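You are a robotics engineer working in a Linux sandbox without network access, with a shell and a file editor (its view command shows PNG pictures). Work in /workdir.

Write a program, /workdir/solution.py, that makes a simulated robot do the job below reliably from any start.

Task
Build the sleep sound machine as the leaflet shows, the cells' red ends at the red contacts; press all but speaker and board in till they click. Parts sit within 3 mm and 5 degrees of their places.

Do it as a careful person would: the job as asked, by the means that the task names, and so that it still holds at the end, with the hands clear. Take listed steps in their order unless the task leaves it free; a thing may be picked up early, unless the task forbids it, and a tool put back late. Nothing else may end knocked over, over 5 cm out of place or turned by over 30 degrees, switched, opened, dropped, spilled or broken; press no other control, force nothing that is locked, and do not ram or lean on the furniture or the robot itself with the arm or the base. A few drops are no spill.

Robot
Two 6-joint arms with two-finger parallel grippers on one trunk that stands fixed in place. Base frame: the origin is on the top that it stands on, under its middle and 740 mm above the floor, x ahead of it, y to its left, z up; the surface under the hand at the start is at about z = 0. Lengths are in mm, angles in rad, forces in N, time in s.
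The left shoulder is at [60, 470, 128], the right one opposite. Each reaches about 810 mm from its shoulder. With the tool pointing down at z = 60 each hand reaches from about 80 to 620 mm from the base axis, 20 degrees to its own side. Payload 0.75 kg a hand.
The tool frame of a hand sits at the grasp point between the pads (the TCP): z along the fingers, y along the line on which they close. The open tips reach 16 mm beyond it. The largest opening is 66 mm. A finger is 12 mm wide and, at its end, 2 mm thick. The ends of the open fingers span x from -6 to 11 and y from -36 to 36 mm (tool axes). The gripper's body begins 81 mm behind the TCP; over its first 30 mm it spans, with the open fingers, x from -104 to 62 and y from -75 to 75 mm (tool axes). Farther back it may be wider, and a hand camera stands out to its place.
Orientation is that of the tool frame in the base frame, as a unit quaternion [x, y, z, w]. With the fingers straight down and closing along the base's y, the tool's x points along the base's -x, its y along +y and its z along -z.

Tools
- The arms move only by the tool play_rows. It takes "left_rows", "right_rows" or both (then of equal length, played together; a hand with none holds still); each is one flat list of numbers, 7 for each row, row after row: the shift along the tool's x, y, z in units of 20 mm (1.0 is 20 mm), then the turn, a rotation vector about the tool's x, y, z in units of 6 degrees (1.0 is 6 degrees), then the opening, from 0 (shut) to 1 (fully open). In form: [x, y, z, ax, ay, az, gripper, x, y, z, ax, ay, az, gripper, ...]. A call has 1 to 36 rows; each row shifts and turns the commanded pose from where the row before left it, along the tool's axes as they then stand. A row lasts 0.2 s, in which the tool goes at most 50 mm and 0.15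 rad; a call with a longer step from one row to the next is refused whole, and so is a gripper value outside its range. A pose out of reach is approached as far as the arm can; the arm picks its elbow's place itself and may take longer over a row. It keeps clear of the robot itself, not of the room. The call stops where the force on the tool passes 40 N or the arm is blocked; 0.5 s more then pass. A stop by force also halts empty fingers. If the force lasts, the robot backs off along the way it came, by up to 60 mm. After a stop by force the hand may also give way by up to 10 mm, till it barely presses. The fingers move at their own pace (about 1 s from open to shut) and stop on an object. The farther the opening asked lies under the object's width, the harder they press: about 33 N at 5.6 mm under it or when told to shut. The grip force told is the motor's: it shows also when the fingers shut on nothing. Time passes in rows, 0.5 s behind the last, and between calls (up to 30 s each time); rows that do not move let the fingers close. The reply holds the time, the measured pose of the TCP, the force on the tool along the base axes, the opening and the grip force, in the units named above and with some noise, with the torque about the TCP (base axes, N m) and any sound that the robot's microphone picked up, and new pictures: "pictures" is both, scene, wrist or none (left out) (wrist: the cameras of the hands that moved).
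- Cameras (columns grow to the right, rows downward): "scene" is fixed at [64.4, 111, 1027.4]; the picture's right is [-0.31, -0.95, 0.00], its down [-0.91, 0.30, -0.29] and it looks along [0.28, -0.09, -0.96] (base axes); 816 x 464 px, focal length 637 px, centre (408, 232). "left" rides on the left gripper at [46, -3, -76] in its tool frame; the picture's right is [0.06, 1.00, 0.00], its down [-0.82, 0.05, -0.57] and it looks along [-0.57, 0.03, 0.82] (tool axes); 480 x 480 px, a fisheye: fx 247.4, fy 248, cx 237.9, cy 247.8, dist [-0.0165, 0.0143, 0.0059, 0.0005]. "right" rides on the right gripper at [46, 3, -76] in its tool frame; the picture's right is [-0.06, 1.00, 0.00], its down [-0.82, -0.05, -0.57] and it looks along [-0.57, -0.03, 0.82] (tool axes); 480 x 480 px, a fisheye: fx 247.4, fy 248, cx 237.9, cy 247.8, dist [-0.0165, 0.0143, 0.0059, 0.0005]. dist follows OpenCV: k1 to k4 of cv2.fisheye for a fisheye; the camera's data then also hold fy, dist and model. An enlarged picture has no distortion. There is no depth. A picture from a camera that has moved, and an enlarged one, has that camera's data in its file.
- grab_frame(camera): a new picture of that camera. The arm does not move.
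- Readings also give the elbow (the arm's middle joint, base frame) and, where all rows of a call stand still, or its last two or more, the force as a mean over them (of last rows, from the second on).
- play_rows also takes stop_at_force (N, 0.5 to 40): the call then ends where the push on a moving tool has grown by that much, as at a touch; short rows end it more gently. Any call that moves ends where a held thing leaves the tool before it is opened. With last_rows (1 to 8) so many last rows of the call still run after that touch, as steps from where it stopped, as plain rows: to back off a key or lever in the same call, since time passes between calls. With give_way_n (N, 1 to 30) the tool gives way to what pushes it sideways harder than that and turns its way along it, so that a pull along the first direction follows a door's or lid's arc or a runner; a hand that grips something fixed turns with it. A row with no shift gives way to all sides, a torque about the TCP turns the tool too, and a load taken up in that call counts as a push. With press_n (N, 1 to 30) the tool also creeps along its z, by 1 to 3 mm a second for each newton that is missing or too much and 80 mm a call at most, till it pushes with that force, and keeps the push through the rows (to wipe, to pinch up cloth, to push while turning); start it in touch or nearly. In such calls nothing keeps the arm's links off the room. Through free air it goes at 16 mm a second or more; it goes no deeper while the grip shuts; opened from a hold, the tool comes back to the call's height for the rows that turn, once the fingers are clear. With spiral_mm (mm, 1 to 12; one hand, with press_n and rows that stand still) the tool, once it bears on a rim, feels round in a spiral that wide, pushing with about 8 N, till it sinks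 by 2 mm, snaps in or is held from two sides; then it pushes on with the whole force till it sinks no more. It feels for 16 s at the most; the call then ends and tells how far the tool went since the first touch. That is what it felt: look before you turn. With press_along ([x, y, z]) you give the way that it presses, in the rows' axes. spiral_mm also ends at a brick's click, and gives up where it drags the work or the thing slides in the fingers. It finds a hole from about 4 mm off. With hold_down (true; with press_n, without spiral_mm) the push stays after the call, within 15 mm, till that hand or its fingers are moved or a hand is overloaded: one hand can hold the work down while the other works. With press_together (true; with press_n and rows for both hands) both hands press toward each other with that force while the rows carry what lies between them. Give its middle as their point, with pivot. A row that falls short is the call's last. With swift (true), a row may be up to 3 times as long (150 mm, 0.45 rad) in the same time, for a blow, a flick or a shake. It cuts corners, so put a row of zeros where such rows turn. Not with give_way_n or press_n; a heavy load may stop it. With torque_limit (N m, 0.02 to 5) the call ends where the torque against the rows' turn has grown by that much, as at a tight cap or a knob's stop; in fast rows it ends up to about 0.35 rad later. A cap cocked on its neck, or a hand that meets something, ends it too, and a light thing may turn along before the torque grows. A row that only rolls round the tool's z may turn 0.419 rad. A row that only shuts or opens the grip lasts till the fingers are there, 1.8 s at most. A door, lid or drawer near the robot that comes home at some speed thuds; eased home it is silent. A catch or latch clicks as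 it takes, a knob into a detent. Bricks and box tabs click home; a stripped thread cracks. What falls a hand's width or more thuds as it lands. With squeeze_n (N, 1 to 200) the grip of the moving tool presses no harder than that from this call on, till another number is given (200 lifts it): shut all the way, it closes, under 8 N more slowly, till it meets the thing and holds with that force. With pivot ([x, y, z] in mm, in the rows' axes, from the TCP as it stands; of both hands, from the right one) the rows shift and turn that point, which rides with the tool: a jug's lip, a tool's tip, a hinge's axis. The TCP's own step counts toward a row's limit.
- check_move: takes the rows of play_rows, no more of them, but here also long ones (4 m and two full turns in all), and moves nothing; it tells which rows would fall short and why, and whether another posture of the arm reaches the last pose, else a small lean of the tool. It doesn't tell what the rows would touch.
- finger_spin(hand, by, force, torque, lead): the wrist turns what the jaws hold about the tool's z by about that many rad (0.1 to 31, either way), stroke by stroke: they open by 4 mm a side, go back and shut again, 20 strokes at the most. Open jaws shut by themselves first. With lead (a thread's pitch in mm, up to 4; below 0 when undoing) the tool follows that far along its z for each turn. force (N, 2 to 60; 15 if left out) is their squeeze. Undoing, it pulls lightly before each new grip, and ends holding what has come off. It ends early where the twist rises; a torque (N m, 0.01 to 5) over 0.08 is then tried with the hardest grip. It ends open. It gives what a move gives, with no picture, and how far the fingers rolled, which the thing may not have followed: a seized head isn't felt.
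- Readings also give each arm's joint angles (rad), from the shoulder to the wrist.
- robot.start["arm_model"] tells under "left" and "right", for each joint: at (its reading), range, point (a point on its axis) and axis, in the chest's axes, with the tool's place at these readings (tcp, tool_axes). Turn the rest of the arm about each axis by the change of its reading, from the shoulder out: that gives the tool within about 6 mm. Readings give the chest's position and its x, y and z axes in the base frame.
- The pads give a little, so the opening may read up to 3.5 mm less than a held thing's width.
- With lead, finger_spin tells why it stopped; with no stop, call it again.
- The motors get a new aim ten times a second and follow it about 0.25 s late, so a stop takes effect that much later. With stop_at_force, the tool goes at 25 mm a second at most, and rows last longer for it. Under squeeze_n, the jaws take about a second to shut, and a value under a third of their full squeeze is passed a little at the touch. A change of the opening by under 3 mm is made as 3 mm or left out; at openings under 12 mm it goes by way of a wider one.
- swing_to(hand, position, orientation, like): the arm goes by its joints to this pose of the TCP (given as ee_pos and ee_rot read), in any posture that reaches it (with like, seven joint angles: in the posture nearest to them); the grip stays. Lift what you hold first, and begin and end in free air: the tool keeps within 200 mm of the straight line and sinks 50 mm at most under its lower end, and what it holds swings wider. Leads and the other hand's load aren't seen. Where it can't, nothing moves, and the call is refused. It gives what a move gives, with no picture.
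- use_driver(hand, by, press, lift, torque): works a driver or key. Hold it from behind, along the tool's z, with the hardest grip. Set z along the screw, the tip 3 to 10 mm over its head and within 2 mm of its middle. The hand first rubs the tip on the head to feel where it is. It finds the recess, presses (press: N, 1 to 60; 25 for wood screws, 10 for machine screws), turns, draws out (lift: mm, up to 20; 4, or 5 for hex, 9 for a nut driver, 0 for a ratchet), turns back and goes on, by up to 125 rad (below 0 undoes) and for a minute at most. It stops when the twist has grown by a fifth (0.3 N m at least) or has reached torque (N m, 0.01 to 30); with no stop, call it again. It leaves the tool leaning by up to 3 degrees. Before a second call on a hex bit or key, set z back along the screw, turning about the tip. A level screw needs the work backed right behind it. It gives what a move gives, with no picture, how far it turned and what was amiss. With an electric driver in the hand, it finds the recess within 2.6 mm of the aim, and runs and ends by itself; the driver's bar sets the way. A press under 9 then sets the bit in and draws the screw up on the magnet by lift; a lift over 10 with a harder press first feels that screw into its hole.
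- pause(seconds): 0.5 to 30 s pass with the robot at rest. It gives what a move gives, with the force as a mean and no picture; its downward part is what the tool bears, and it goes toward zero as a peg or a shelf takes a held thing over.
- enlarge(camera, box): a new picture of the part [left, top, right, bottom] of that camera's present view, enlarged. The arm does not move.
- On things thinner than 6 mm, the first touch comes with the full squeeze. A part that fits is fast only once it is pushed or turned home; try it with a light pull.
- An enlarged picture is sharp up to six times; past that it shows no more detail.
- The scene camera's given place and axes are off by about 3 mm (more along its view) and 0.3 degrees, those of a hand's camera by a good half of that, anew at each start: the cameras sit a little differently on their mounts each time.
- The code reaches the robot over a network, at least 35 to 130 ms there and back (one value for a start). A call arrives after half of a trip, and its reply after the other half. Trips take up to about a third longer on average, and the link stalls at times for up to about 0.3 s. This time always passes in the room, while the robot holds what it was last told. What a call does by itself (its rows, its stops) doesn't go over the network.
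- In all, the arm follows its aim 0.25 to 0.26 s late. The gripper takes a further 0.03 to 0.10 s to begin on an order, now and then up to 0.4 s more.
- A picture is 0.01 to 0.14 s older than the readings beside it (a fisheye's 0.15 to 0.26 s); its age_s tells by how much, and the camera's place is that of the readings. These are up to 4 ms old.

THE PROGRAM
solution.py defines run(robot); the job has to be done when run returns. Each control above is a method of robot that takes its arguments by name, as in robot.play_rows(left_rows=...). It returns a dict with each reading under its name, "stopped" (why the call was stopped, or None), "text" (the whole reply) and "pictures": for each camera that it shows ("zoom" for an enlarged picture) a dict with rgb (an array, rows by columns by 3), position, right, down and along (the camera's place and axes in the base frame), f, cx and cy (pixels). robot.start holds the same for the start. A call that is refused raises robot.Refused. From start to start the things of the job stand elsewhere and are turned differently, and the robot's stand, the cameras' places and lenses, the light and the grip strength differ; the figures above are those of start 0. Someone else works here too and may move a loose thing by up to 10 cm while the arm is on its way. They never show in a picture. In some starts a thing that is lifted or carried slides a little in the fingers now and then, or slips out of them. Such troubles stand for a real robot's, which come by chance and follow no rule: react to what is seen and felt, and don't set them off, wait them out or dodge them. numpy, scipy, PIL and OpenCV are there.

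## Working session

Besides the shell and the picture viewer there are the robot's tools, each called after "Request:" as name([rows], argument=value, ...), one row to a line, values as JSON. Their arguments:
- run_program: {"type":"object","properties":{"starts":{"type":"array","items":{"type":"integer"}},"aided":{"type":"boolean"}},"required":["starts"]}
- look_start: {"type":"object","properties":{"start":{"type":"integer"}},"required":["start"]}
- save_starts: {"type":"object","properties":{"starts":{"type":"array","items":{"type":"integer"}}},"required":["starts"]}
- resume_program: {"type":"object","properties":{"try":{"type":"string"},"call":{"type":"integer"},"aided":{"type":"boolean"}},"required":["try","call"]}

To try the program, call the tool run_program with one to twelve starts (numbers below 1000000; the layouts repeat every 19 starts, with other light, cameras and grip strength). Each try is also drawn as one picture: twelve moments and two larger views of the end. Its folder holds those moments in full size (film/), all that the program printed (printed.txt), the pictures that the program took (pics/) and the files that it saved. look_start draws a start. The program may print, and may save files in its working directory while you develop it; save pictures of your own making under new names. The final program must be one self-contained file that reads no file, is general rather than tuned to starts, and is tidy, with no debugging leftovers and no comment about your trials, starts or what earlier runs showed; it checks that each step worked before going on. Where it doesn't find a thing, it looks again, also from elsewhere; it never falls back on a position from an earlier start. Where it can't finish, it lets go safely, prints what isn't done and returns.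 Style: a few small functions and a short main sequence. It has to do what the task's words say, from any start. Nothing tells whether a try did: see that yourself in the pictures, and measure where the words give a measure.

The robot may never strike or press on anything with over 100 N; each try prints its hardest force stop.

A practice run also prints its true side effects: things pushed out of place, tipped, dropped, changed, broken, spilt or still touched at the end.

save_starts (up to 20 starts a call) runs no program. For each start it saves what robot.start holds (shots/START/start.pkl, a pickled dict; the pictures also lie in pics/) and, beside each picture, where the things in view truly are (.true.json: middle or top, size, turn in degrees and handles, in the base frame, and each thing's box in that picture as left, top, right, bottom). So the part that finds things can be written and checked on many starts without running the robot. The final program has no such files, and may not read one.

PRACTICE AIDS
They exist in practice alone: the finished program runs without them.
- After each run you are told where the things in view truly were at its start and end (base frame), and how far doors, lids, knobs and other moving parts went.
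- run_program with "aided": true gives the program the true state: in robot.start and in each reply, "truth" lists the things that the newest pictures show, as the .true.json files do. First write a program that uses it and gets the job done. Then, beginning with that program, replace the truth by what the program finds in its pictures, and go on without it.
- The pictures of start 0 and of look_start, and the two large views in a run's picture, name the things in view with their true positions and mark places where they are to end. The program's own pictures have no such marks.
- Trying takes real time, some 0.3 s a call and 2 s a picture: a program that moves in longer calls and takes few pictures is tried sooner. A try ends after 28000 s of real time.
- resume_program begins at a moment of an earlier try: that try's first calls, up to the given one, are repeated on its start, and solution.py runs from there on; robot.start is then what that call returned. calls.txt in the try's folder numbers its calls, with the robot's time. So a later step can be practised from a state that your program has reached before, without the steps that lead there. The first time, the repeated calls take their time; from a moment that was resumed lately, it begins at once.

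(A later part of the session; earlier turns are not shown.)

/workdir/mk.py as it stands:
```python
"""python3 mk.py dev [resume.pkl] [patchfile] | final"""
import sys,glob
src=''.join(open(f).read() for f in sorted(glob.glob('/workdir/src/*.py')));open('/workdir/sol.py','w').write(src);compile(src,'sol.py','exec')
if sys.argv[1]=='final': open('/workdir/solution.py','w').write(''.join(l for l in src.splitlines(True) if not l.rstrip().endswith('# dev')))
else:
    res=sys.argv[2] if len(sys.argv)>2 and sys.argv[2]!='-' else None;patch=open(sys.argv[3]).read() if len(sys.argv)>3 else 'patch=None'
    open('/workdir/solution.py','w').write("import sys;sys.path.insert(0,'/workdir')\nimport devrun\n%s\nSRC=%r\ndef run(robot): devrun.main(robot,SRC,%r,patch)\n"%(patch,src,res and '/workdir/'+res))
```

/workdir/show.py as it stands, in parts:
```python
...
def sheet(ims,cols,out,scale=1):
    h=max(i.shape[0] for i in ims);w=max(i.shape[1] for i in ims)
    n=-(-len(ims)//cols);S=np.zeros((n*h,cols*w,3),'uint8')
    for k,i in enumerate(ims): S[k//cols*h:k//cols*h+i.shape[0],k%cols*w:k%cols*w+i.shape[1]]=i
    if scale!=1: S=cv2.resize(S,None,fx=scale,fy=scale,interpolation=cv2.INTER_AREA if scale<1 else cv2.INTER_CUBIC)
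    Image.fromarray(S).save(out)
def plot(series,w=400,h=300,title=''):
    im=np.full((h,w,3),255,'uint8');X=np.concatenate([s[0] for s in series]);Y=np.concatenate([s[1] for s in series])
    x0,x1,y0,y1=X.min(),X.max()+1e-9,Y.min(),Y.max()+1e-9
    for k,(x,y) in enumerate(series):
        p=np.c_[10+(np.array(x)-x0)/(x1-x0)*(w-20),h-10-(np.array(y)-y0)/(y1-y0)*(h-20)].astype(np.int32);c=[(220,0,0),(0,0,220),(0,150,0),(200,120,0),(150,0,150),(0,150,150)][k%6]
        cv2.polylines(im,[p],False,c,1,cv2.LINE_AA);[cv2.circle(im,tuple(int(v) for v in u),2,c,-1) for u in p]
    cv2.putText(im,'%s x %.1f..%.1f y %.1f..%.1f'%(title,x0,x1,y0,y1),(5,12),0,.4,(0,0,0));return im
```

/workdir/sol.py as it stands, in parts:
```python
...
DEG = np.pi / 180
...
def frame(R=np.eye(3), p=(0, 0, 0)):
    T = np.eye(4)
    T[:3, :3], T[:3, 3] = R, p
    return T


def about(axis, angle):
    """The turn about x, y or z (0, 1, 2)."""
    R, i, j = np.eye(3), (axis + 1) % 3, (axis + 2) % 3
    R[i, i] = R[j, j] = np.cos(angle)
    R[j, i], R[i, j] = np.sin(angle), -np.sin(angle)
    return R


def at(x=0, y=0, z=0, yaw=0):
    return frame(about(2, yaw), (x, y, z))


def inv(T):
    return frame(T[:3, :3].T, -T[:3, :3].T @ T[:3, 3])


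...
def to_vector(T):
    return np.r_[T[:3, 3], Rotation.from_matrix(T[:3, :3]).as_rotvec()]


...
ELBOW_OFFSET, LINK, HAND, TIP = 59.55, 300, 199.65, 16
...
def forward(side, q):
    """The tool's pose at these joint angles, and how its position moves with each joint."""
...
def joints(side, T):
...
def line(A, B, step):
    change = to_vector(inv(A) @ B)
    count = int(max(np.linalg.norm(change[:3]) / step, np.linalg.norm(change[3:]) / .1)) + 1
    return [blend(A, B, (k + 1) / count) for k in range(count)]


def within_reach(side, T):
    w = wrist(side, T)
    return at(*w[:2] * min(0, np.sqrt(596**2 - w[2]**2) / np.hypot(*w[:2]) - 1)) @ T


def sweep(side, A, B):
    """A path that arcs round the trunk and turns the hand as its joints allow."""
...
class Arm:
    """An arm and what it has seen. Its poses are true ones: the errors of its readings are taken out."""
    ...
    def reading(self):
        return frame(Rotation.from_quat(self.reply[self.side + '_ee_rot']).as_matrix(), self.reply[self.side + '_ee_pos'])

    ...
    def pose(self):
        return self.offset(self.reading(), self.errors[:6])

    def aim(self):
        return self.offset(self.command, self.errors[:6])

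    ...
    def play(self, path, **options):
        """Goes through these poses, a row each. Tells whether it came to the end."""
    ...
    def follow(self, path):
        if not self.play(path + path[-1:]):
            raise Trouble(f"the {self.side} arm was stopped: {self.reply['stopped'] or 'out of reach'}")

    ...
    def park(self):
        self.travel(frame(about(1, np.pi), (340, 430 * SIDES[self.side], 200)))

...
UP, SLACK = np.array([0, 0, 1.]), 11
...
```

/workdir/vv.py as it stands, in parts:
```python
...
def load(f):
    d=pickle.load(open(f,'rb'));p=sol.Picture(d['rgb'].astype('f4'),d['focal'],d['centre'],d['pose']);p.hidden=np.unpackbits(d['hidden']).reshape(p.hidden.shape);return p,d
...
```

```bash
cd /workdir; grep -v "settle\|plan\|match" runs/022*/log.txt | cut -c1-200
```

```text
===== 3 call 117 t 312
  fit 121 board 0.70 [ 0.12 -0.15  0.1   0.05 -0.17 -0.03]
   grasp [-0.22 -0.01 -0.08]
   width 10.8
  fit 127 board 0.63 [-0.09  0.35  0.61  0.26  0.08  0.05]
  held [-0.14  0.08 -0.65 -0.07 -0.26 -0.07] 0.63
  fit 130 board 0.72 [-0.03 -0.33 -0.02 -0.5   0.06  0.12]
  held [ 0.32 -0.    0.01 -0.02  0.5  -0.13] 0.72
  fit 131 chassis 0.89 [-0.16 -0.28 -0.06  0.1   0.14 -0.01]
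  fit 131 chassis 0.89 [-0.01  0.01  0.32 -0.14 -0.11 -0.02]
  push 0 [ 0.72 -0.89 -0.64 -0.03  0.08 -0.05] F [-0.4  1.5  6. ] 10.8
  push 4 [ 0.72 -0.89 -0.74 -0.03  0.08 -0.05] F [ 1.6 -1.5 11.2] 10.8
  push 1 [ 0.71 -1.01 -0.74 -0.12  0.01 -0.04] F [0.4 0.8 7.5] 10.8
  fit 141 chassis 0.69 [-0.1   0.17 -0.19 -0.26  0.15  0.09]
  fit 141 chassis 0.69 [-0.01  0.01  0.11 -0.38  0.05  0.  ]
  fit 141 board 0.76 [ 0.62 -0.12 -0.76  0.67 -0.08 -0.22]
SEATED board [ 0.62 -0.12 -0.76  0.67 -0.08 -0.22] 0.76
TRUTH [('chassis', [357.0, 27.0, 17.0], 18.0, 0, [0.0, 34.0]), ('t board', [384.0, 36.0, 41.0], 18.0, 0, [27.0, 55.0])]
===== 4 call 141 t 367
  survey (290, -230) [('cover', 391, -260), ('grille', 293, -195), ('cartridge', 319, -313), ('button', 317, -258), ('knob', 268, -248)]
  fit 150 cover 0.83 [-0.09  0.2   0.26  0.01  0.1  -0.05]
   grasp [0.18 0.44 0.66]
   width 57.0
  fit 157 cover 0.85 [-0.41 -0.19  0.19 -0.25  0.36 -0.01]
  held [ 0.18 -0.08 -0.25  0.24  0.36 -0.05] 0.85
  fit 159 cover 0.99 [-0.36  0.03  0.14 -0.19  0.06  0.13]
  held [ 0.28  0.12 -0.22  0.15  0.06 -0.18] 0.99
  fit 160 chassis 0.83 [ 0.35  0.16 -0.02 -0.18 -0.04  0.06]
  fit 160 chassis 0.83 [ 0.    0.   -0.02 -0.17 -0.04 -0.  ]
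  push 0 [ 0.77  0.81  1.29 -0.01 -0.17  0.03] F [ 2.2  4.4 10.8] 57.0
  push 4 [ 0.7   0.94  1.19 -0.01 -0.17  0.03] F [ 2.6  5.8 11.3] 57.0
  push 8 [ 0.67  0.83  1.19 -0.03 -0.17  0.15] F [ 1.9  2.6 13. ] 57.0
  push 12 [ 0.4   0.35  0.89  0.07 -0.18  0.28] F [-0.5  0.5 14.9] 57.0
  push 16 [-0.01  0.07  0.99  0.08 -0.18  0.16] F [ 6.5 11.3 18.5] 57.0
   [171] heard: snap
  push 20 [ 0.17  0.18  0.28  0.31 -0.33  0.08] F [ 5.6 12.9 20.4] 57.0
  push 1 [-0.02 -0.    0.29 -0.04 -0.16  0.26] F [-0.1 -1.1  6.1] 57.0
  fit 177 chassis 0.90 [-0.2  -0.22  0.36 -0.14  0.19  0.22]
  fit 177 chassis 0.90 [ 0.02  0.08  0.3  -0.2   0.1  -0.01]
  fit 177 cover 0.96 [-0.17 -0.51  0.34 -0.78  0.37  0.09]
SEATED cover [-0.17 -0.51  0.34 -0.78  0.37  0.09] 0.96
TRUTH [('chassis', [357.0, 28.0, 17.0], 18.0, 0, [0.0, 34.0]), ('e cover', [357.0, 28.0, 27.0], 18.0, 0, [6.0, 48.0])]
===== 5 call 177 t 457
  fit 181 grille 0.65 [-0.21  0.2   0.32  0.03 -0.    0.  ]
   grasp [-0.06  0.79 -1.26]
   width 45.3
  fit 186 grille 0.68 [ 0.36 -0.09  0.66 -0.01 -0.03 -0.5 ]
  held [-0.36 -0.09 -0.66  0.01 -0.04  0.5 ] 0.68
  fit 188 grille 0.76 [-0.03  0.    0.03  0.08  0.16 -0.13]
  held [ 0.01 -0.01 -0.03 -0.08  0.16  0.13] 0.76
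  fit 189 chassis 0.94 [-0.04  0.22 -0.6  -0.21  0.07  0.06]
  fit 189 chassis 0.94 [ 0.04  0.02 -0.3  -0.35  0.11 -0.03]
  push 0 [ 1.26  1.11  6.75  0.44 -0.35  0.07] F [2.4 5.2 7.2] 45.3
  push 0 [ 2.2   1.5   7.47  0.55 -0.58  0.07] F [0.5 2.4 3.3] 45.3
  push 0 [-0.43 -0.95  4.51 -0.02  0.01  0.07] F [0.5 1.  6.6] 45.3
  push 0 [ 1.5   1.08  6.86  0.55 -0.46 -0.04] F [1.  3.2 7.3] 45.3
  push 0 [-0.74 -0.9   2.11  0.1   0.    0.07] F [2.9 6.3 2.4] 45.3
  push 4 [-0.87 -0.96  2.01  0.1   0.    0.07] F [3.5 6.6 4.4] 45.3
  push 8 [-1.34 -1.44  1.81  0.1   0.    0.07] F [-1.3 -0.6  5.4] 45.3
  push 12 [-1.47 -1.5   1.81  0.1   0.    0.07] F [-1.2 -1.9  7.1] 45.3
  push 16 [-1.44 -1.4   1.71  0.1   0.    0.07] F [-0.7 -0.7 11.3] 45.3
  push 20 [-1.42 -1.5   1.61  0.1  -0.11  0.07] F [ 3.7  7.3 16.8] 45.3
  push 24 [-1.55 -1.55  1.51  0.1  -0.11  0.18] F [-0.7 -3.  16. ] 45.3
  push 1 [-1.64 -1.56  2.1   0.1   0.12  0.18] F [ 0.3 -0.1  0.7] 45.3
  fit 213 chassis 0.90 [-0.88 -0.95  0.04  0.11 -0.17  0.5 ]
  fit 213 chassis 0.91 [ 0.04  0.16 -0.31 -0.   -0.1   0.01]
  fit 213 grille 0.85 [-0.51 -0.41  2.34 -1.11 -0.04 -0.  ]
SEATED grille [-0.51 -0.41  2.34 -1.11 -0.04 -0.  ] 0.85
TRUTH [('chassis', [356.0, 27.0, 17.0], 19.0, 0, [0.0, 34.0]), (' grille', [309.0, 11.0, 50.0], 73.0, 0, [43.0, 58.0])]
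  push 4 [ 0.4  -0.16  2.26] F [-2.2 -4.9  2.2] 0.0
  push 8 [ 0.3  -0.26  2.06] F [-2.9 -6.2  6.6] 0.0
  push 12 [ 0.2  -0.26  1.96] F [ 6.2 10.2 14.6] 0.0
  push 16 [ 0.2  -0.26  1.86] F [-1.7 -4.4 13.8] 0.0
   [223] heard: snap
  push 20 [0.2  0.04 1.06] F [ 1.9  3.  16.4] 0.0
  push 1 [-0.3  -0.86  1.06] F [-3.5 -9.2  0. ] 0.0
  fit 228 chassis 0.97 [-0.42  0.05  0.33 -0.16 -0.01  0.07]
  fit 228 chassis 0.97 [-0.01 -0.    0.04 -0.17 -0.09  0.  ]
  fit 228 grille 0.83 [-0.07 -0.09  0.86 -0.64 -0.39 -0.  ]
SEATED grille [-0.07 -0.09  0.86 -0.64 -0.39 -0.  ] 0.83
TRUTH [('chassis', [356.0, 27.0, 17.0], 19.0, 0, [0.0, 34.0]), (' grille', [309.0, 10.0, 49.0], 73.0, 0, [41.0, 57.0])]
===== 6 call 228 t 577
  fit 232 cartridge 1.18 [-0.39 -0.1  -0.32  0.01 -0.02  0.01]
   grasp [ 0.34 -0.34  0.38]
   width 7.7
  fit 237 cartridge 1.23 [0.13 0.   0.86 0.07 0.25 0.04]
  held [ 0.11 -0.03 -0.89 -0.05  0.25 -0.06] 1.23
  fit 239 cartridge 1.16 [-0.07 -0.03 -0.13 -0.03  0.12  0.03]
  held [-0.04 -0.02  0.12  0.04  0.11 -0.02] 1.16
  fit 240 chassis 1.08 [-0.01 -0.   -0.71  0.09 -0.07 -0.14]
  fit 240 chassis 1.07 [-0.02  0.06 -0.64  0.03 -0.11  0.01]
  push 0 [ 1.73  0.46  7.47  0.36 -0.61  0.23] F [ 4.  11.2  5.7] 7.7
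  push 0 [ 2.85  1.49 10.39  0.83 -0.8   0.1 ] F [2.3 3.8 2.9] 7.7
  push 0 [ 1.09 -0.16  7.37  0.45 -0.61 -0.23] F [3.8 7.4 2. ] 7.7
  push 0 [ 2.85  1.95 13.03  0.84 -1.03 -0.13] F [0.8 1.8 3.1] 7.7
  push 0 [ 1.29 -0.47  8.07  0.52 -0.62  0.01] F [2.7 6.8 1.9] 7.7
  push 0 [ 4.06  2.14 13.93  0.93 -1.05 -0.  ] F [0.  1.5 4.1] 7.7
  push 0 [ 0.65 -1.49  8.17  0.43 -0.6  -0.12] F [3.6 7.8 6.2] 7.7
  push 0 [ 2.43 -0.45 10.99  0.74 -0.79 -0.04] F [2.6 3.6 1.3] 7.7
  push 0 [ 2.07  1.79 13.33  0.84 -1.03 -0.13] F [0.6 2.  2.9] 7.7
Traceback (most recent call last):
  File "/workdir/devrun.py", line 56, in main
    if resume: sol.build(*restore(sol,P,resume))
               ~~~~~~~~~^^^^^^^^^^^^^^^^^^^^^^^^
  File "sol.py", line 1008, in build
    mount(arms[part.side], part, parts)
    ~~~~~^^^^^^^^^^^^^^^^^^^^^^^^^^^^^^
  File "sol.py", line 977, in mount
    insert(arm, parts)
    ~~~~~~^^^^^^^^^^^^
  File "sol.py", line 941, in insert
    raise Trouble(f'the {part.name} does not go into its seat')
sol.Trouble: the cartridge does not go into its seat
END t 670 calls 255
```

```bash
cd /workdir; sed -n '/===== 5/,$p' runs/022*/log.txt | grep  "settle\|plan\|push 0\|grasp" | cut -c1-200; for d in runs/015_start3 runs/016_start14 runs/017_start3; do echo $d; cat $d/solution.py | head -40; head -c 2500 $d/log.txt; done
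```

```text
  plan grille 0.8 axis [ 0.  0. -1.] w 47
  plan grille 0.8 axis [ 0.  0. -1.] w 47
   settle [ 0.35 -0.24  0.87]
   grasp [-0.06  0.79 -1.26]
   settle [-0.51  3.69  4.61]
   settle [-0.61 -0.61 -7.98]
   settle [-0.11 -0.51 -3.28]
   settle [-1.01 -1.31 -5.38]
   settle [-0.11 -0.41 -1.98]
  push 0 [ 1.26  1.11  6.75  0.44 -0.35  0.07] F [2.4 5.2 7.2] 45.3
  push 0 [ 2.2   1.5   7.47  0.55 -0.58  0.07] F [0.5 2.4 3.3] 45.3
  push 0 [-0.43 -0.95  4.51 -0.02  0.01  0.07] F [0.5 1.  6.6] 45.3
  push 0 [ 1.5   1.08  6.86  0.55 -0.46 -0.04] F [1.  3.2 7.3] 45.3
  push 0 [-0.74 -0.9   2.11  0.1   0.    0.07] F [2.9 6.3 2.4] 45.3
   settle [0.7  3.15 4.27]
   settle [-1.4  -0.76 -6.75]
   settle [ 0.6   0.14 -0.14]
  plan cartridge 11.1 axis [-0.41  0.   -0.91] w 9
  plan cartridge 11.1 axis [-0.41  0.   -0.91] w 9
   settle [ 0.27 -0.72 -0.76]
   grasp [ 0.34 -0.34  0.38]
   settle [0.39 3.65 2.88]
   settle [ 1.19  0.56 -3.31]
   settle [-1.31 -0.64 -8.32]
   settle [-0.61 -1.24 -7.51]
   settle [-0.41 -0.43 -6.61]
  push 0 [ 1.73  0.46  7.47  0.36 -0.61  0.23] F [ 4.  11.2  5.7] 7.7
  push 0 [ 2.85  1.49 10.39  0.83 -0.8   0.1 ] F [2.3 3.8 2.9] 7.7
  push 0 [ 1.09 -0.16  7.37  0.45 -0.61 -0.23] F [3.8 7.4 2. ] 7.7
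  push 0 [ 2.85  1.95 13.03  0.84 -1.03 -0.13] F [0.8 1.8 3.1] 7.7
  push 0 [ 1.29 -0.47  8.07  0.52 -0.62  0.01] F [2.7 6.8 1.9] 7.7
  push 0 [ 4.06  2.14 13.93  0.93 -1.05 -0.  ] F [0.  1.5 4.1] 7.7
  push 0 [ 0.65 -1.49  8.17  0.43 -0.6  -0.12] F [3.6 7.8 6.2] 7.7
  push 0 [ 2.43 -0.45 10.99  0.74 -0.79 -0.04] F [2.6 3.6 1.3] 7.7
  push 0 [ 2.07  1.79 13.33  0.84 -1.03 -0.13] F [0.6 2.  2.9] 7.7
runs/015_start3
import sys; sys.path.insert(0,'/workdir')
import core,harness,pickle
from job import *
def run(robot):
    robot=harness.Proxy(robot)
    arms={h:Arm(robot,h) for h in SIDE}
    park(arms['left'])
    a=arms['right'];h='right'
    for p,yaw,pitch in (((300,20,110),-90,0),((280,-220,100),30,0),((330,60,110),0,20)):
        d=np.array(p)-a.shoulder;R=Rz(np.arctan2(d[1],d[0]))@Ry(np.pi-pitch*DEG)@Rz(yaw*DEG)
        T=frame(R,p);a.travel(T);q=ik(h,T);dq=(ik(h,at(z=-1)@T)-q)
        print('POSE',q,dq*1e3)
        for d,up,n in (((8,8,8,25,25,25),8,8),((15,15,15,50,50,50),8,12),((15,15,15,50,50,50),8,6)):
            D=dq*up+np.where(dq>=0,1,-1)*np.array(d)/1e3;fix=np.zeros(6);print('variant',d,up,n,'start',show(inv(T)@fk(h,q-D)))
            for it in range(4):
                if it==0:
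                    a.play([fk(h,q-D*t) for t in np.arange(1,5)/4]);print('   back lag',(q-D-ik(h,a.pose()))*1e3)
                a.play([fk(h,q+fix-D*t) for t in (.3,.6,1,1)]+[fk(h,q+fix-D*(1-t)) for t in np.arange(1,n+1)/n])
                e=q-ik(h,a.pose());print('   ',T[:3,3]-a.pose()[:3,3],e*1e3,a.force());fix+=e*(it<3)
            a.play([fk(h,ik(h,at(z=-z)@T)+fix) for z in range(2,17,2)]);print('    down',(at(z=-16)@T)[:3,3]-a.pose()[:3,3],(ik(h,at(z=-16)@T)-ik(h,a.pose()))*1e3)
POSE [ 1.12  0.74  0.84  0.    1.57 -1.57] [ 0.    0.02  3.3   0.   -3.32  0.  ]
variant (8, 8, 8, 25, 25, 25) 8 8 start [  9.32   3.6  -14.83  -0.54   1.42  -0.91]
   back lag [ -0.19 -15.67  10.67  -1.74  -4.96  -2.15]
    [-3.1 -0.2 -3.6] [  2.09  -6.69  24.17   7.78 -15.63   7.95] [0.2 0.5 2.6]
    [0.8 0.5 8. ] [ -0.85  -5.14 -17.33  -0.17  14.23  -5.29] [4.4 9.5 1.8]
    [ 0.7 -0.1 -0.4] [ -1.01  -5.74  11.76  -0.6  -12.32  -1.56] [2.5 4.9 0.7]
    [-0.3  0.2  4.7] [-0.39 -3.7  -8.95  2.85  9.2  -0.97] [ 6.7 13.   0.6]
    down [ 0.7 -1.1 -0.1] [-1.16 -1.93  3.85 -2.4  -0.42 -3.53]
variant (15, 15, 15, 50, 50, 50) 8 12 start [ 18.02   7.45 -20.94  -1.24   2.82  -1.82]
   back lag [ -1.9  -17.88  13.63  -4.86  -5.25  -1.96]
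    [-3.  -1.1 -5.7] [  0.99  -4.11  26.43   8.35 -14.19   6.88] [1.  0.8 2.3]
    [1.7 0.2 1.8] [-1.7  -2.34 -1.76 -2.56 -2.64 -2.24] [1.6 3.8 2.9]
    [-0.6  1.1  3.2] [ 2.1  -3.02 -5.18 -0.6   1.91 -4.74] [-3.5 -7.4 -1.3]
    [-1.   0.  -1.8] [ 1.1   0.2   5.62  1.5  -3.43  0.56] [-0.9 -2.5  0.9]
    down [-1.1 -0.8 -1.5] [0.95 0.68 3.76 0.59 1.86 0.37]
variant (15, 15, 15, 50, 50, 50) 8 6 start [ 18.02   7.45 -20.94  -1.24   2.82  -1.82]
   back lag [ -1.99 -18.2   21.13  -1.   -11.43  -3.43]
    [-3.2 -0.7 -5.5] [  3.23  -1.41  20.87   3.99 -10.29   7.08] [2.1 1.8 1.6]
    [ 0.3  0.7 -0.2] [-1.85 -1.25  2.92  5.24 -6.62 -2.38] [-1.1 -3.2  2.5]
    [-0.2  0.1  3.1] [ 1.5  -5.32 -0.65 -2.98  1.17  2.92] [3.  4.6 2.6]
    [ 0.1 -0.3  3.6] [-0.73 -5.6  -1.81  0.89  3.51 -7.58] [2.6 4.9 1.8]
    down [ 0.3 -0.4  2.4] [-0.82 -1.86 -4.62  0.    6.48 -5.26]
POSE [0.85 0.01 2.   0.   1.13 0.52] [ 0.    1.44  1.92  0.   -3.36  0.  ]
variant (8, 8, 8, 25, 25, 25) 8 8 start [ -1.51  -7.51 -12.96   1.41  -0.19  -1.52]
   back lag [  4.86 -14.04  -5.75 -11.1    6.12   8.84]
    [-2.8 -0.7 -4.2] [ 4.85  6.45  7.48  0.07 -1.12  8.92] [-0.1  0.4  3.4]
    [ 0.6 -1.9 -0.5] [-5.71  0.21  1.57  1.12  2.57 -4.39] [-0.2  0.7  3.9]
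    [-0.   1.2 -0.3] [ 2.98  0.51  0.47 -1.08 -5.34  1.28] [0.3 0.2 2.6]
    [0.4 0.7 1.1] [-0.44  0.05 -4.12  1.71  2.8  -1.35] [ 0.8 -1.3  1.7]
    down [-0.4 -0.2 -0.5] [-0.42 -1.19  3.39  1.75 -3.47 -1.43]
variant (15, 15, 15, 50, 50, 50) 8 12 start [ -2.61 -14.94 -17.42   2.89  -0.25  -3.05]
   back lag [ -2.42 -12.58  -3.77  -5.55   4.64  -1.31]
    [-3.  -0.5 -5.1] [ 5.68  7.74  9.2   0.09 -4.14  5.47] [0.6 0.1 3.2]
    [ 1.2 -0.8 -0.1] [-6.75  1.81 -1.86  4.53  1.85 -6.89] [ 0.6 -0.5  3.1]
    [-1.4  0.2 -0. ] [ 5runs/016_start14
import sys; sys.path.insert(0,'/workdir')
import core,harness,pickle
from job import *
def run(robot):
    robot=harness.Proxy(robot)
    arms={h:Arm(robot,h) for h in SIDE}
    park(arms['left'])
    a=arms['right'];h='right'
    def rep(tag):
        q=ik(h,a.pose());T,ax,pt=fk(h,q,full=True);tau=np.cross(ax,T[:3,3]-pt)@a.force()/1e3+ax@np.array(a.r[h+'_wrist_torque'])
        print(tag,a.cmd[:3,3]-T[:3,3],'lag',(ik(h,a.cmd)-q)*1e3,'tau',tau,'t',a.r['time'])
    for p,yaw,pitch in (((300,20,110),-90,0),):
        d=np.array(p)-a.shoulder;R=Rz(np.arctan2(d[1],d[0]))@Ry(np.pi-pitch*DEG)@Rz(yaw*DEG)
        T=frame(R,p);a.travel(T);q=ik(h,T);dq=(ik(h,at(z=-1)@T)-q)
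        for z in (0,0,0,1,2,3,4):
            a.descend(at(z=z)@T,UP,20);rep('z%d'%z)
        for k in range(3): a.r=robot.pause(seconds=.5);rep('pause')
        D=dq*8+np.where(dq>=0,1,-1)*np.array((15,15,15,50,50,50))/1e3
        for k in range(4):
            a.play([fk(h,q-D*t) for t in (.3,.6,1,1)]+[fk(h,q-D*(1-t)) for t in np.arange(1,13)/12]);rep('joint')
        for k in range(3): a.r=robot.pause(seconds=.5);rep('pause')
        for k in range(4):
            a.play([fk(h,q-D*t) for t in (.3,.6,1,1)]+[fk(h,q-D*(1-t)) for t in np.arange(1,13)/12]+[T]*6);rep('joint+wait')
        for k in range(16):
            a.play([at(z=-1)@a.cmd]);rep('step')
z0 [-1.3  0.3  1.4] lag [-0.25 -6.62  7.35  7.19 -5.24 -2.74] tau [ 0.17 -1.98 -2.39  0.15 -1.27  0.03] t 13.0
z0 [-1.8 -0.7 -1.6] lag [ -0.07 -10.78  24.96   6.74 -16.73  -2.47] tau [-0.07 -1.9  -1.84  0.04 -0.74  0.01] t 16.7
z0 [-1.  -0.1 -0.6] lag [ -1.23 -10.09  20.35   7.64 -16.72  -3.63] tau [ 0.13 -1.88 -2.5   0.09 -1.44 -0.01] t 20.4
z1 [-1.3 -0.5 -1.5] lag [ -0.73  -8.59  20.63   6.74 -14.59  -3.12] tau [ 0.01 -1.49 -2.05  0.06 -1.21  0.01] t 24.0
z2 [-1.6 -1.  -2.5] lag [ -0.64 -12.1   30.36   6.74 -20.82  -2.97] tau [-0.15 -1.87 -2.04 -0.04 -0.97  0.01] t 27.7
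z3 [-1.5 -0.8 -1.1] lag [ -1.52 -12.44  26.31   9.14 -17.92  -1.84] tau [ 0.24 -1.65 -2.35  0.11 -1.45 -0.  ] t 31.3
z4 [-1.8 -1.4 -1.8] lag [ -1.51 -16.55  36.15   9.15 -23.66  -1.75] tau [ 0.05 -1.35 -1.99  0.01 -1.25 -0.03] t 35.0
pause [-1.7 -1.3 -1.4] lag [ -1.59 -15.69  33.25   9.15 -21.62  -1.85] tau [ 0.24 -1.55 -2.1   0.11 -1.26 -0.  ] t 36.2
pause [-1.5 -1.1 -1.1] lag [ -1.76 -14.09  29.31   9.15 -19.29  -2.04] tau [-0.31 -1.77 -2.25 -0.11 -1.29 -0.01] t 37.4
pause [-1.4 -1.  -0.9] lag [ -1.84 -13.28  27.18   9.14 -17.95  -2.14] tau [ 0.13 -1.11 -1.9   0.08 -1.32  0.01] t 38.5
joint [-1.3  0.  -0.2] lag [-3.18 -3.91  7.71 14.54 -4.53  4.55] tau [-0.02 -0.5  -0.37 -0.09 -0.13 -0.01] t 42.5
joint [-3.2  1.5 -4. ] lag [  1.7   -3.97  20.5   13.05 -19.66  -0.58] tau [ 0.48 -0.14  0.58  0.08  0.8  -0.01] t 46.4
joint [-3.4  1.3 -0.5] lag [ 2.03 -3.12  7.29 12.6  -5.33  1.52] tau [-0.36 -0.95 -1.9  -0.25 -1.36  0.01] t 50.4
joint [-4.2  1.6 -1.1] lag [ 3.59 -3.59 10.14 12.6  -7.69  5.06] tau [-0.13 -0.56 -0.52 -0.09 -0.25 -0.02] t 54.4
pause [-4.   1.5 -1.1] lag [ 4.06 -1.97  7.22 10.19 -4.91  1.6 ] tau [ 0.14  0.38  0.62 -0.    0.32 -0.02] t 55.5
pause [-3.9  1.5 -1. ] lag [ 3.9  -1.72  6.43 10.19 -4.37  1.43] tau [ 0.34  0.1   0.6   0.02  0.49 -0.02] t 56.6
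pause [-3.8  1.5 -0.9] lag [ 3.73 -1.48  5.65 10.19 -3.84  1.26] tau [ 0.22  0.09  0.31 -0.03  0.19 -0.02] t 57.8
joint+wait [-4.3  1.6 -1.1] lag [ 3.92 -1.66  6.65 12.13 -4.15  7.76] tau [ 0.4   0.19  0.88  0.06  0.73 -0.03] t 62.8
joint+wait [-5.4  2.  -0.7] lag [ 5.34 -1.88  5.69 14.09 -2.51  6.76] tau [-0.21 -0.87 -1.78 -0.19 -1.27 -0.05] t 67.9
joint+wait [-4.7  1.6 -1.9] lag [ 4.58 -2.68 11.17 12.14 -7.66  6.05] tau [ 0.05  0.45  1.47 -0.06  1.18  0.  ] t 73.0
joint+wait [-6.   2.2 -1.8] lag [ 7.2  -2.94 11.29 12.14 -7.52  4.78] tau [-0.14 -0.98 -1.51 -0.16 -0.92 -0.02] t 78.1
step [-6.1  1.8 -2.5] lag [ 7.21 -2.99 13.72 11runs/017_start3
import sys; sys.path.insert(0,'/workdir')
import core,harness,pickle
from job import *
def run(robot):
    robot=harness.Proxy(robot)
    arms={h:Arm(robot,h) for h in SIDE}
    park(arms['left'])
    a=arms['right'];h='right'
    for p,yaw,pitch in (((300,20,110),-90,0),((280,-220,100),30,0),((330,60,110),0,20)):
        d=np.array(p)-a.shoulder;R=Rz(np.arctan2(d[1],d[0]))@Ry(np.pi-pitch*DEG)@Rz(yaw*DEG)
        T=frame(R,p);q=ik(h,T);dq=(ik(h,at(z=-1)@T)-q)
        print('POSE',q,dq*1e3)
        for d,up,n in (((0,0,0,0,0,0),20,10),((0,0,0,0,0,0),24,6),((10,0,0,30,0,30),20,10),((10,0,0,30,0,30),24,6)):
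            a.travel(at(20,-30,30)@T);a.travel(T)
            D=np.where(dq>=0,1,-1)*np.array(d)/1e3;fix=np.zeros(6);out=[];W=lambda t:fk(h,ik(h,at(z=up*t)@T)+fix-D*t)
            for it in range(5):
                a.play([W(t) for t in (.3,.6,1,1)]+[W(1-t) for t in np.arange(1,n+1)/n])
                e=q-ik(h,a.pose());out+=[(T[:3,3]-a.pose()[:3,3]).round(1)];fix+=e*(1,.5,.4,.3,0)[it]
            a.play([fk(h,ik(h,at(z=-z)@T)+fix) for z in range(2,17,2)]);print(d,up,n,*out,'down',((at(z=-16)@T)[:3,3]-a.pose()[:3,3]).round(1),show(inv(T)@a.pose())[3:].round(1))
POSE [ 1.12  0.74  0.84  0.    1.57 -1.57] [ 0.    0.02  3.3   0.   -3.32  0.  ]
(0, 0, 0, 0, 0, 0) 20 10 [-0.8 -1.7 -3.3] [0.2 0.9 3.3] [-0.1  0.5  2. ] [-0.2  0.1  3. ] [-0.2  0.   3.7] down [-0.3  0.4  3. ] [-0.1  0.1 -0.1]
(0, 0, 0, 0, 0, 0) 24 6 [-0.4 -1.  -1.3] [-0.6 -0.3  1.3] [0.2 1.1 5.3] [0.3 0.7 6.6] [0.2 0.4 3.3] down [0.  0.3 0.9] [-0.1  0.1  0. ]
(10, 0, 0, 30, 0, 30) 20 10 [-2.6 -0.5 -1.6] [-0.7  0.6  0.9] [1.4 0.5 7.4] [-0.2  0.3  4.3] [ 0.3 -0.7  1.5] down [ 0.5 -0.3  0.7] [-0.1 -0.2  0.3]
(10, 0, 0, 30, 0, 30) 24 6 [-2.3  0.  -1. ] [0.2 0.2 1.8] [-0.7 -0.5 -0.4] [ 1.1 -0.5  1.1] [0.4 0.3 2.2] down [ 0.2  0.1 -0.2] [-0.2 -0.2 -0.1]
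POSE [0.85 0.01 2.   0.   1.13 0.52] [ 0.    1.44  1.92  0.   -3.36  0.  ]
(0, 0, 0, 0, 0, 0) 20 10 [-0.6 -1.7 -4.8] [0.1 0.3 0.4] [ 0.6  0.7 -0.4] [-0.5 -0.5  0.5] [-0.5 -0.4  0.6] down [-1.  -1.   0.1] [-0.1 -0.   0. ]
(0, 0, 0, 0, 0, 0) 24 6 [ 0.1 -0.9 -5. ] [-1.4 -0.9 -0.3] [-0.4 -0.  -0.1] [ 0.2 -0.   0.6] [ 0.  -0.2  0.1] down [-0.3 -0.1 -0.3] [-0.   0.1  0. ]
(10, 0, 0, 30, 0, 30) 20 10 [-1.4 -0.6 -4.4] [ 0.5  0.  -0.1] [ 0.  -0.1 -0.5] [-0.3  0.3  0.5] [-1.1 -0.6 -0.2] down [ 0.2 -0.3 -0.3] [0.1 0.  0. ]
(10, 0, 0, 30, 0, 30) 24 6 [-1.2 -0.5 -4.9] [ 0.5 -0.4  0. ] [-0.8 -0.4  0.9] [ 0.  -0.1 -0.4] [-0.8  0.8 -0.8] down [-0.2 -0.6 -0.5] [0.1 0.  0. ]
POSE [ 1.1   0.65  1.04 -0.    1.11  0.  ] [ 0.    0.5   2.47 -0.   -2.97 -0.  ]
(0, 0, 0, 0, 0, 0) 20 10 [-0.4 -1.1 -5.6] [-0.3 -0.4 -0.9] [0.  0.1 1.5] [0.1 0.4 1.9] [-0.3  0.3 -0.3] down [-0.4  0.5 -0.7] [0.2 0.1 0.3]
(0, 0, 0, 0, 0, 0) 24 6 [-0.1 -1.3 -4.8] [-0.2  0.2 -1.4] [-0.4 -0.1 -0.1] [-0.3  0.3  1. ] [0.1 0.9 2.7] down [0.2 0.9 0.3] [0.1 0.2 0.1]
(10, 0, 0, 30, 0, 30) 20 10 [-1.8 -0.2 -4. ] [ 0.5 -0.3  0.7] [0.4 1.  5. ] [-0.2 -0.3  0.6] [0.1 0.2 2.4] down [ 0.4 -0.5 -3.3] [ 0.1 -0.4  0. ]
(10, 0, 0, 30, 0, 30) 24 6 [-1.9 -0.3 -6.1] [-0.1  0.4  1.1] [ 0.  -1.   1.8] [0.5 0.7 8.7] [ 0.8 -1.3  3.2] down [ 1.4 -0.1  0.4] [ 0.1 -0.   0.1]
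```

```bash
cd /workdir; cat > exp2.py <<'E'
def patch(sol):
    import numpy as np,pickle
    from sol import at,frame,about,inv,apply,UP,DEG,TIP,forward,joints,Arm
    def run(P):
        L,a=Arm(P,'left'),Arm(P,'right');L.park();out=[]
        for w,pitch in((575,0),(480,0)):
            h=np.arctan2(490,260);r=np.sqrt(w**2-172**2)
            T=frame(about(2,h)@about(1,np.pi-pitch*DEG)@about(2,-1.),(60+r*np.cos(h),-470+r*np.sin(h),100))
            a.follow(sol.sweep('right',a.aim(),T));q=joints('right',T)
            for j,st in((0,2),(1,2),(2,3),(4,5),(3,5)):
                for k in[*range(1,11),*range(9,-11,-1),*range(-9,1)]:
                    c=q.copy();c[j]+=k*st/1e3;a.play([forward('right',c)[0]])
                    out.append((w,j,k,joints('right',a.command),joints('right',a.reading()),np.array(a.reply['right_joint angles'])[[0,1,3,4,5,6]],a.reply['right_ft_force'],a.reading(),a.command))
        pickle.dump(out,open('exp.pkl','wb'))
    sol.run=run
E
python3 mk.py dev - exp2.py
```

```text
(no output)
```

Request:
run_program(starts=[0], aided=true)

```text
start 0: the program ran to its end; ended at 324 s after 403 calls; force stops 0; side effects: none; picture: runs/023_start0/film.png
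truly, at the start (base frame, mm): sound machine chassis middle [357.0, 25.0, 17.0], turned 17.0 degrees; small speaker middle [273.0, 222.0, 19.0], turned -89.0 degrees; circuit board middle [371.0, 354.0, 25.0], turned 169.0 degrees; lithium cell middle [248.0, 327.0, 11.0], turned -89.0 degrees; lithium cell middle [293.0, 328.0, 11.0], turned 91.0 degrees; sound machine cover middle [389.0, -260.0, 25.0], turned -96.0 degrees; speaker grille middle [292.0, -195.0, 12.0], turned -96.0 degrees; sound cartridge middle [318.0, -313.0, 23.0], turned -96.0 degrees; power button middle [316.0, -258.0, 11.0], turned -96.0 degrees; control knob middle [267.0, -248.0, 12.0], turned -96.0 degrees; control knob middle [166.0, -340.0, 8.0], turned -150.0 degrees; cover tray middle [332.0, -254.0, 6.0], turned -96.0 degrees; cell tray middle [319.0, 276.0, 7.0], turned -89.0 degrees; leaflet middle [584.0, 38.0, 133.0], turned -95.0 degrees
truly, at the end (base frame, mm): sound machine chassis middle [357.0, 25.0, 17.0], turned 17.0 degrees; small speaker middle [273.0, 222.0, 19.0], turned -89.0 degrees; circuit board middle [371.0, 354.0, 25.0], turned 169.0 degrees; lithium cell middle [248.0, 327.0, 11.0], turned -89.0 degrees; lithium cell middle [293.0, 328.0, 11.0], turned 91.0 degrees; sound machine cover middle [389.0, -260.0, 25.0], turned -96.0 degrees; speaker grille middle [292.0, -195.0, 12.0], turned -96.0 degrees; sound cartridge middle [318.0, -313.0, 23.0], turned -96.0 degrees; power button middle [316.0, -258.0, 11.0], turned -96.0 degrees; control knob middle [267.0, -248.0, 12.0], turned -96.0 degrees; control knob middle [166.0, -340.0, 8.0], turned -150.0 degrees; cover tray middle [332.0, -254.0, 6.0], turned -96.0 degrees; cell tray middle [319.0,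 276.0, 7.0], turned -89.0 degrees; leaflet middle [584.0, 38.0, 133.0], turned -95.0 degrees
```

```bash
cd /workdir; cat runs/023*/log.txt | tail; python3 - <<'E'
import pickle,glob,numpy as np
from show import *
o=pickle.load(open(glob.glob('runs/023*/exp.pkl')[0],'rb'));ims=[]
for w in(575,480):
    for j in(0,1,2,4,3):
        r=[x for x in o if x[0]==w and x[1]==j];c=np.array([x[3] for x in r])*1e3;a=np.array([x[4] for x in r])*1e3;b=np.array([x[5] for x in r])*1e3;c0=c[-1]
        ims.append(plot([(c[:,j]-c0[j],a[:,j]-c0[j]),(c[:,j]-c0[j],b[:,j]-c0[j]),(c[:,j]-c0[j],c[:,j]-c0[j])],340,340,'%d j%d'%(w,j)))
sheet(ims,5,'pics/v.png')
E
```

```text
END t 324 calls 403
```

View /workdir/pics/v.png

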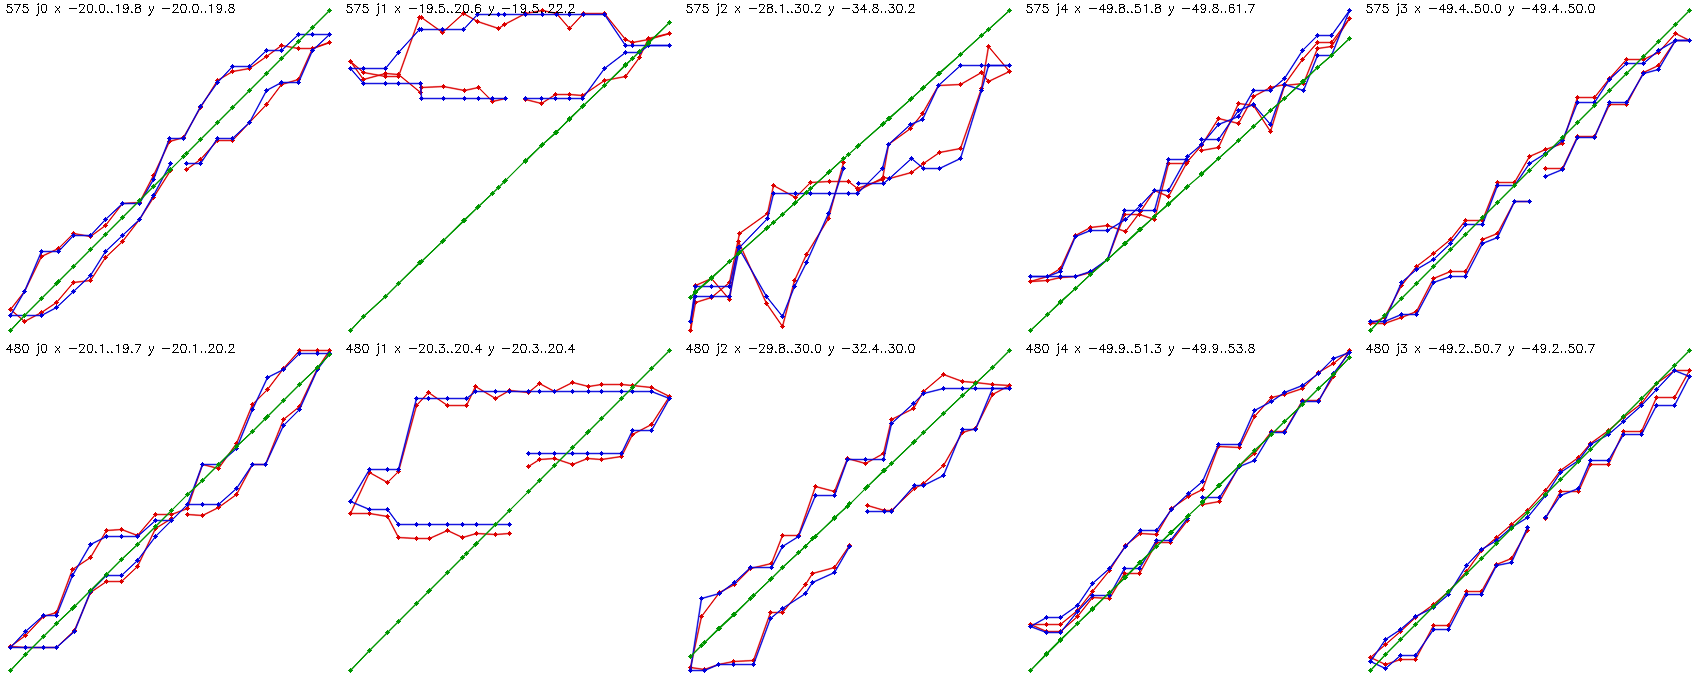

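```bash
cd /workdir; cat > exp3.py <<'E'
def patch(sol):
    import numpy as np,pickle
    from sol import at,frame,about,inv,apply,UP,DEG,TIP,forward,joints,Arm,line,to_vector
    def run(P):
        L,a=Arm(P,'left'),Arm(P,'right');L.park();out=[];r=np.random.default_rng(1);fk=lambda q:forward('right',q)[0];ik=lambda T:joints('right',T)
        for w,pitch,spin in((585,0,-1),(570,20,0),(540,0,1),(480,0,-1),(400,10,.5)):
          for rep in range(4):
            for v in 'ABCD':
                h=np.arctan2(400,260)+r.normal()*.05;R=about(2,h)@about(1,np.pi-pitch*DEG)@about(2,spin);z=95
                wz=z-199.65*R[2,2]-128;rr=np.sqrt(w**2-wz**2);T=frame(R,np.array([60+rr*np.cos(h),-470+rr*np.sin(h),wz+128])+199.65*R[:,2])
                A=sol.within_reach('right',at(*r.normal(size=2)*25,35)@T);a.follow(sol.sweep('right',a.aim(),A));lag=np.zeros(6);q=ik(T);errs=[]
                back=np.array(dict(A=[0]*6,B=[0,45,0,0,0,0],C=[0,45,0,0,0,0],D=[10,45,0,20,0,20])[v])/1e3
                def down(extra,back):
                    W=lambda t:fk(ik(at(z=18*t)@T)+lag-back*max(t,0))
                    return a.play(line(a.aim(),W(1),8)+[W(1)]+[W(1-k/9) for k in range(1,10+extra)])
                for it,share in enumerate((1,.5,.35)):
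                    down(0,back*(it==0 or v!='C'));e=q-ik(a.pose());errs.append(a.pose()[:3,3]-T[:3,3])
                    if v=='C':
                        J=np.transpose([np.r_[(fk(q+d)-T)[:3,3],to_vector(inv(T)@fk(q+d))[3:]]/1e-5 for d in np.eye(6)*1e-5]);W=np.array([1,1,.15,40,40,40]);keep=[0,2,3,4,5]
                        e2=np.zeros(6);e2[keep]=np.linalg.lstsq((J*W[:,None])[:,keep],W*(J@e),rcond=None)[0];e=e2
                    lag+=share*e
                down(5,back*(v!='C'));G=at(z=-10)@T;e=about(2,-h)@(a.pose()[:3,3]-G[:3,3]);rot=to_vector(inv(G)@a.pose())[3:]/DEG
                out.append((w,v,e,rot,errs,lag));print(w,v,e,rot,lag*1e3)
        pickle.dump(out,open('exp.pkl','wb'))
    sol.run=run
E
python3 mk.py dev - exp3.py
```

```text
(no output)
```

Request:
run_program(starts=[0,14,25], aided=true)

```text
start 0: the program ran to its end; ended at 1298 s after 401 calls; force stops 0; side effects: none; picture: runs/024_start0/film.png
truly, at the start (base frame, mm): sound machine chassis middle [357.0, 25.0, 17.0], turned 17.0 degrees; small speaker middle [273.0, 222.0, 19.0], turned -89.0 degrees; circuit board middle [371.0, 354.0, 25.0], turned 169.0 degrees; lithium cell middle [248.0, 327.0, 11.0], turned -89.0 degrees; lithium cell middle [293.0, 328.0, 11.0], turned 91.0 degrees; sound machine cover middle [389.0, -260.0, 25.0], turned -96.0 degrees; speaker grille middle [292.0, -195.0, 12.0], turned -96.0 degrees; sound cartridge middle [318.0, -313.0, 23.0], turned -96.0 degrees; power button middle [316.0, -258.0, 11.0], turned -96.0 degrees; control knob middle [267.0, -248.0, 12.0], turned -96.0 degrees; control knob middle [166.0, -340.0, 8.0], turned -150.0 degrees; cover tray middle [332.0, -254.0, 6.0], turned -96.0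 degrees; cell tray middle [319.0, 276.0, 7.0], turned -89.0 degrees; leaflet middle [584.0, 38.0, 133.0], turned -95.0 degrees
truly, at the end (base frame, mm): sound machine chassis middle [357.0, 25.0, 17.0], turned 17.0 degrees; small speaker middle [273.0, 222.0, 19.0], turned -89.0 degrees; circuit board middle [371.0, 354.0, 25.0], turned 169.0 degrees; lithium cell middle [248.0, 327.0, 11.0], turned -89.0 degrees; lithium cell middle [293.0, 328.0, 11.0], turned 91.0 degrees; sound machine cover middle [389.0, -260.0, 25.0], turned -96.0 degrees; speaker grille middle [292.0, -195.0, 12.0], turned -96.0 degrees; sound cartridge middle [318.0, -313.0, 23.0], turned -96.0 degrees; power button middle [316.0, -258.0, 11.0], turned -96.0 degrees; control knob middle [267.0, -248.0, 12.0], turned -96.0 degrees; control knob middle [166.0, -340.0, 8.0], turned -150.0 degrees; cover tray middle [332.0, -254.0, 6.0], turned -96.0 degrees; cell tray middle [319.0, 276.0, 7.0], turned -89.0 degrees; leaflet middle [584.0, 38.0, 133.0], turned -95.0 degrees

start 14: the program ran to its end; ended at 1330 s after 401 calls; force stops 0; side effects: none; picture: runs/024_start14/film.png
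truly, at the start (base frame, mm): sound machine chassis middle [333.0, 17.0, 17.0], turned -91.0 degrees; small speaker middle [290.0, 240.0, 19.0], turned -83.0 degrees; circuit board middle [396.0, 290.0, 26.0], turned -168.0 degrees; lithium cell middle [255.0, 341.0, 11.0], turned -83.0 degrees; lithium cell middle [299.0, 347.0, 11.0], turned 97.0 degrees; sound machine cover middle [380.0, -233.0, 25.0], turned -97.0 degrees; speaker grille middle [284.0, -166.0, 12.0], turned -97.0 degrees; sound cartridge middle [307.0, -285.0, 23.0], turned -97.0 degrees; power button middle [307.0, -229.0, 11.0], turned -97.0 degrees; control knob middle [258.0, -219.0, 12.0], turned -97.0 degrees; control knob middle [222.0, -300.0, 12.0], turned 64.0 degrees; cover tray middle [322.0, -226.0, 6.0], turned -97.0 degrees; cell tray middle [331.0, 297.0, 7.0], turned -83.0 degrees; leaflet middle [585.0, 24.0, 133.0], turned -87.0 degrees
truly, at the end (base frame, mm): sound machine chassis middle [391.0, 4.0, 17.0], turned -90.0 degrees; small speaker middle [290.0, 240.0, 19.0], turned -83.0 degrees; circuit board middle [396.0, 290.0, 26.0], turned -168.0 degrees; lithium cell middle [255.0, 341.0, 11.0], turned -83.0 degrees; lithium cell middle [299.0, 347.0, 11.0], turned 97.0 degrees; sound machine cover middle [380.0, -233.0, 25.0], turned -97.0 degrees; speaker grille middle [284.0, -166.0, 12.0], turned -97.0 degrees; sound cartridge middle [307.0, -285.0, 23.0], turned -97.0 degrees; power button middle [307.0, -229.0, 11.0], turned -97.0 degrees; control knob middle [258.0, -219.0, 12.0], turned -97.0 degrees; control knob middle [222.0, -300.0, 12.0], turned 64.0 degrees; cover tray middle [322.0, -226.0, 6.0], turned -97.0 degrees; cell tray middle [331.0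, 297.0, 7.0], turned -83.0 degrees; leaflet middle [585.0, 24.0, 133.0], turned -87.0 degrees

start 25: the program ran to its end; ended at 1296 s after 401 calls; force stops 0; side effects: none; picture: runs/024_start25/film.png
truly, at the start (base frame, mm): sound machine chassis middle [244.0, 31.0, 17.0], turned 22.0 degrees; small speaker middle [227.0, 245.0, 19.0], turned -84.0 degrees; circuit board middle [322.0, 392.0, 27.0], turned 51.0 degrees; lithium cell middle [194.0, 347.0, 11.0], turned -84.0 degrees; lithium cell middle [239.0, 351.0, 11.0], turned 96.0 degrees; sound machine cover middle [328.0, -215.0, 25.0], turned -90.0 degrees; speaker grille middle [225.0, -160.0, 12.0], turned -90.0 degrees; sound cartridge middle [262.0, -275.0, 23.0], turned -90.0 degrees; power button middle [255.0, -220.0, 11.0], turned -90.0 degrees; control knob middle [205.0, -215.0, 12.0], turned -90.0 degrees; control knob middle [232.0, -350.0, 8.0], turned 22.0 degrees; cover tray middle [270.0, -215.0, 6.0], turned -90.0 degrees; cell tray middle [269.0, 301.0, 7.0], turned -84.0 degrees; leaflet middle [526.0, 12.0, 133.0], turned -94.0 degrees
truly, at the end (base frame, mm): sound machine chassis middle [244.0, 31.0, 17.0], turned 22.0 degrees; small speaker middle [227.0, 245.0, 19.0], turned -84.0 degrees; circuit board middle [322.0, 392.0, 27.0], turned 51.0 degrees; lithium cell middle [194.0, 347.0, 11.0], turned -84.0 degrees; lithium cell middle [239.0, 351.0, 11.0], turned 96.0 degrees; sound machine cover middle [328.0, -215.0, 25.0], turned -90.0 degrees; speaker grille middle [225.0, -160.0, 12.0], turned -90.0 degrees; sound cartridge middle [262.0, -275.0, 23.0], turned -90.0 degrees; power button middle [255.0, -220.0, 11.0], turned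 -90.0 degrees; control knob middle [205.0, -215.0, 12.0], turned -90.0 degrees; control knob middle [232.0, -350.0, 8.0], turned 22.0 degrees; cover tray middle [270.0, -215.0, 6.0], turned -90.0 degrees; cell tray middle [269.0, 301.0, 7.0], turned -84.0 degrees; leaflet middle [526.0, 12.0, 133.0], turned -94.0 degrees
```

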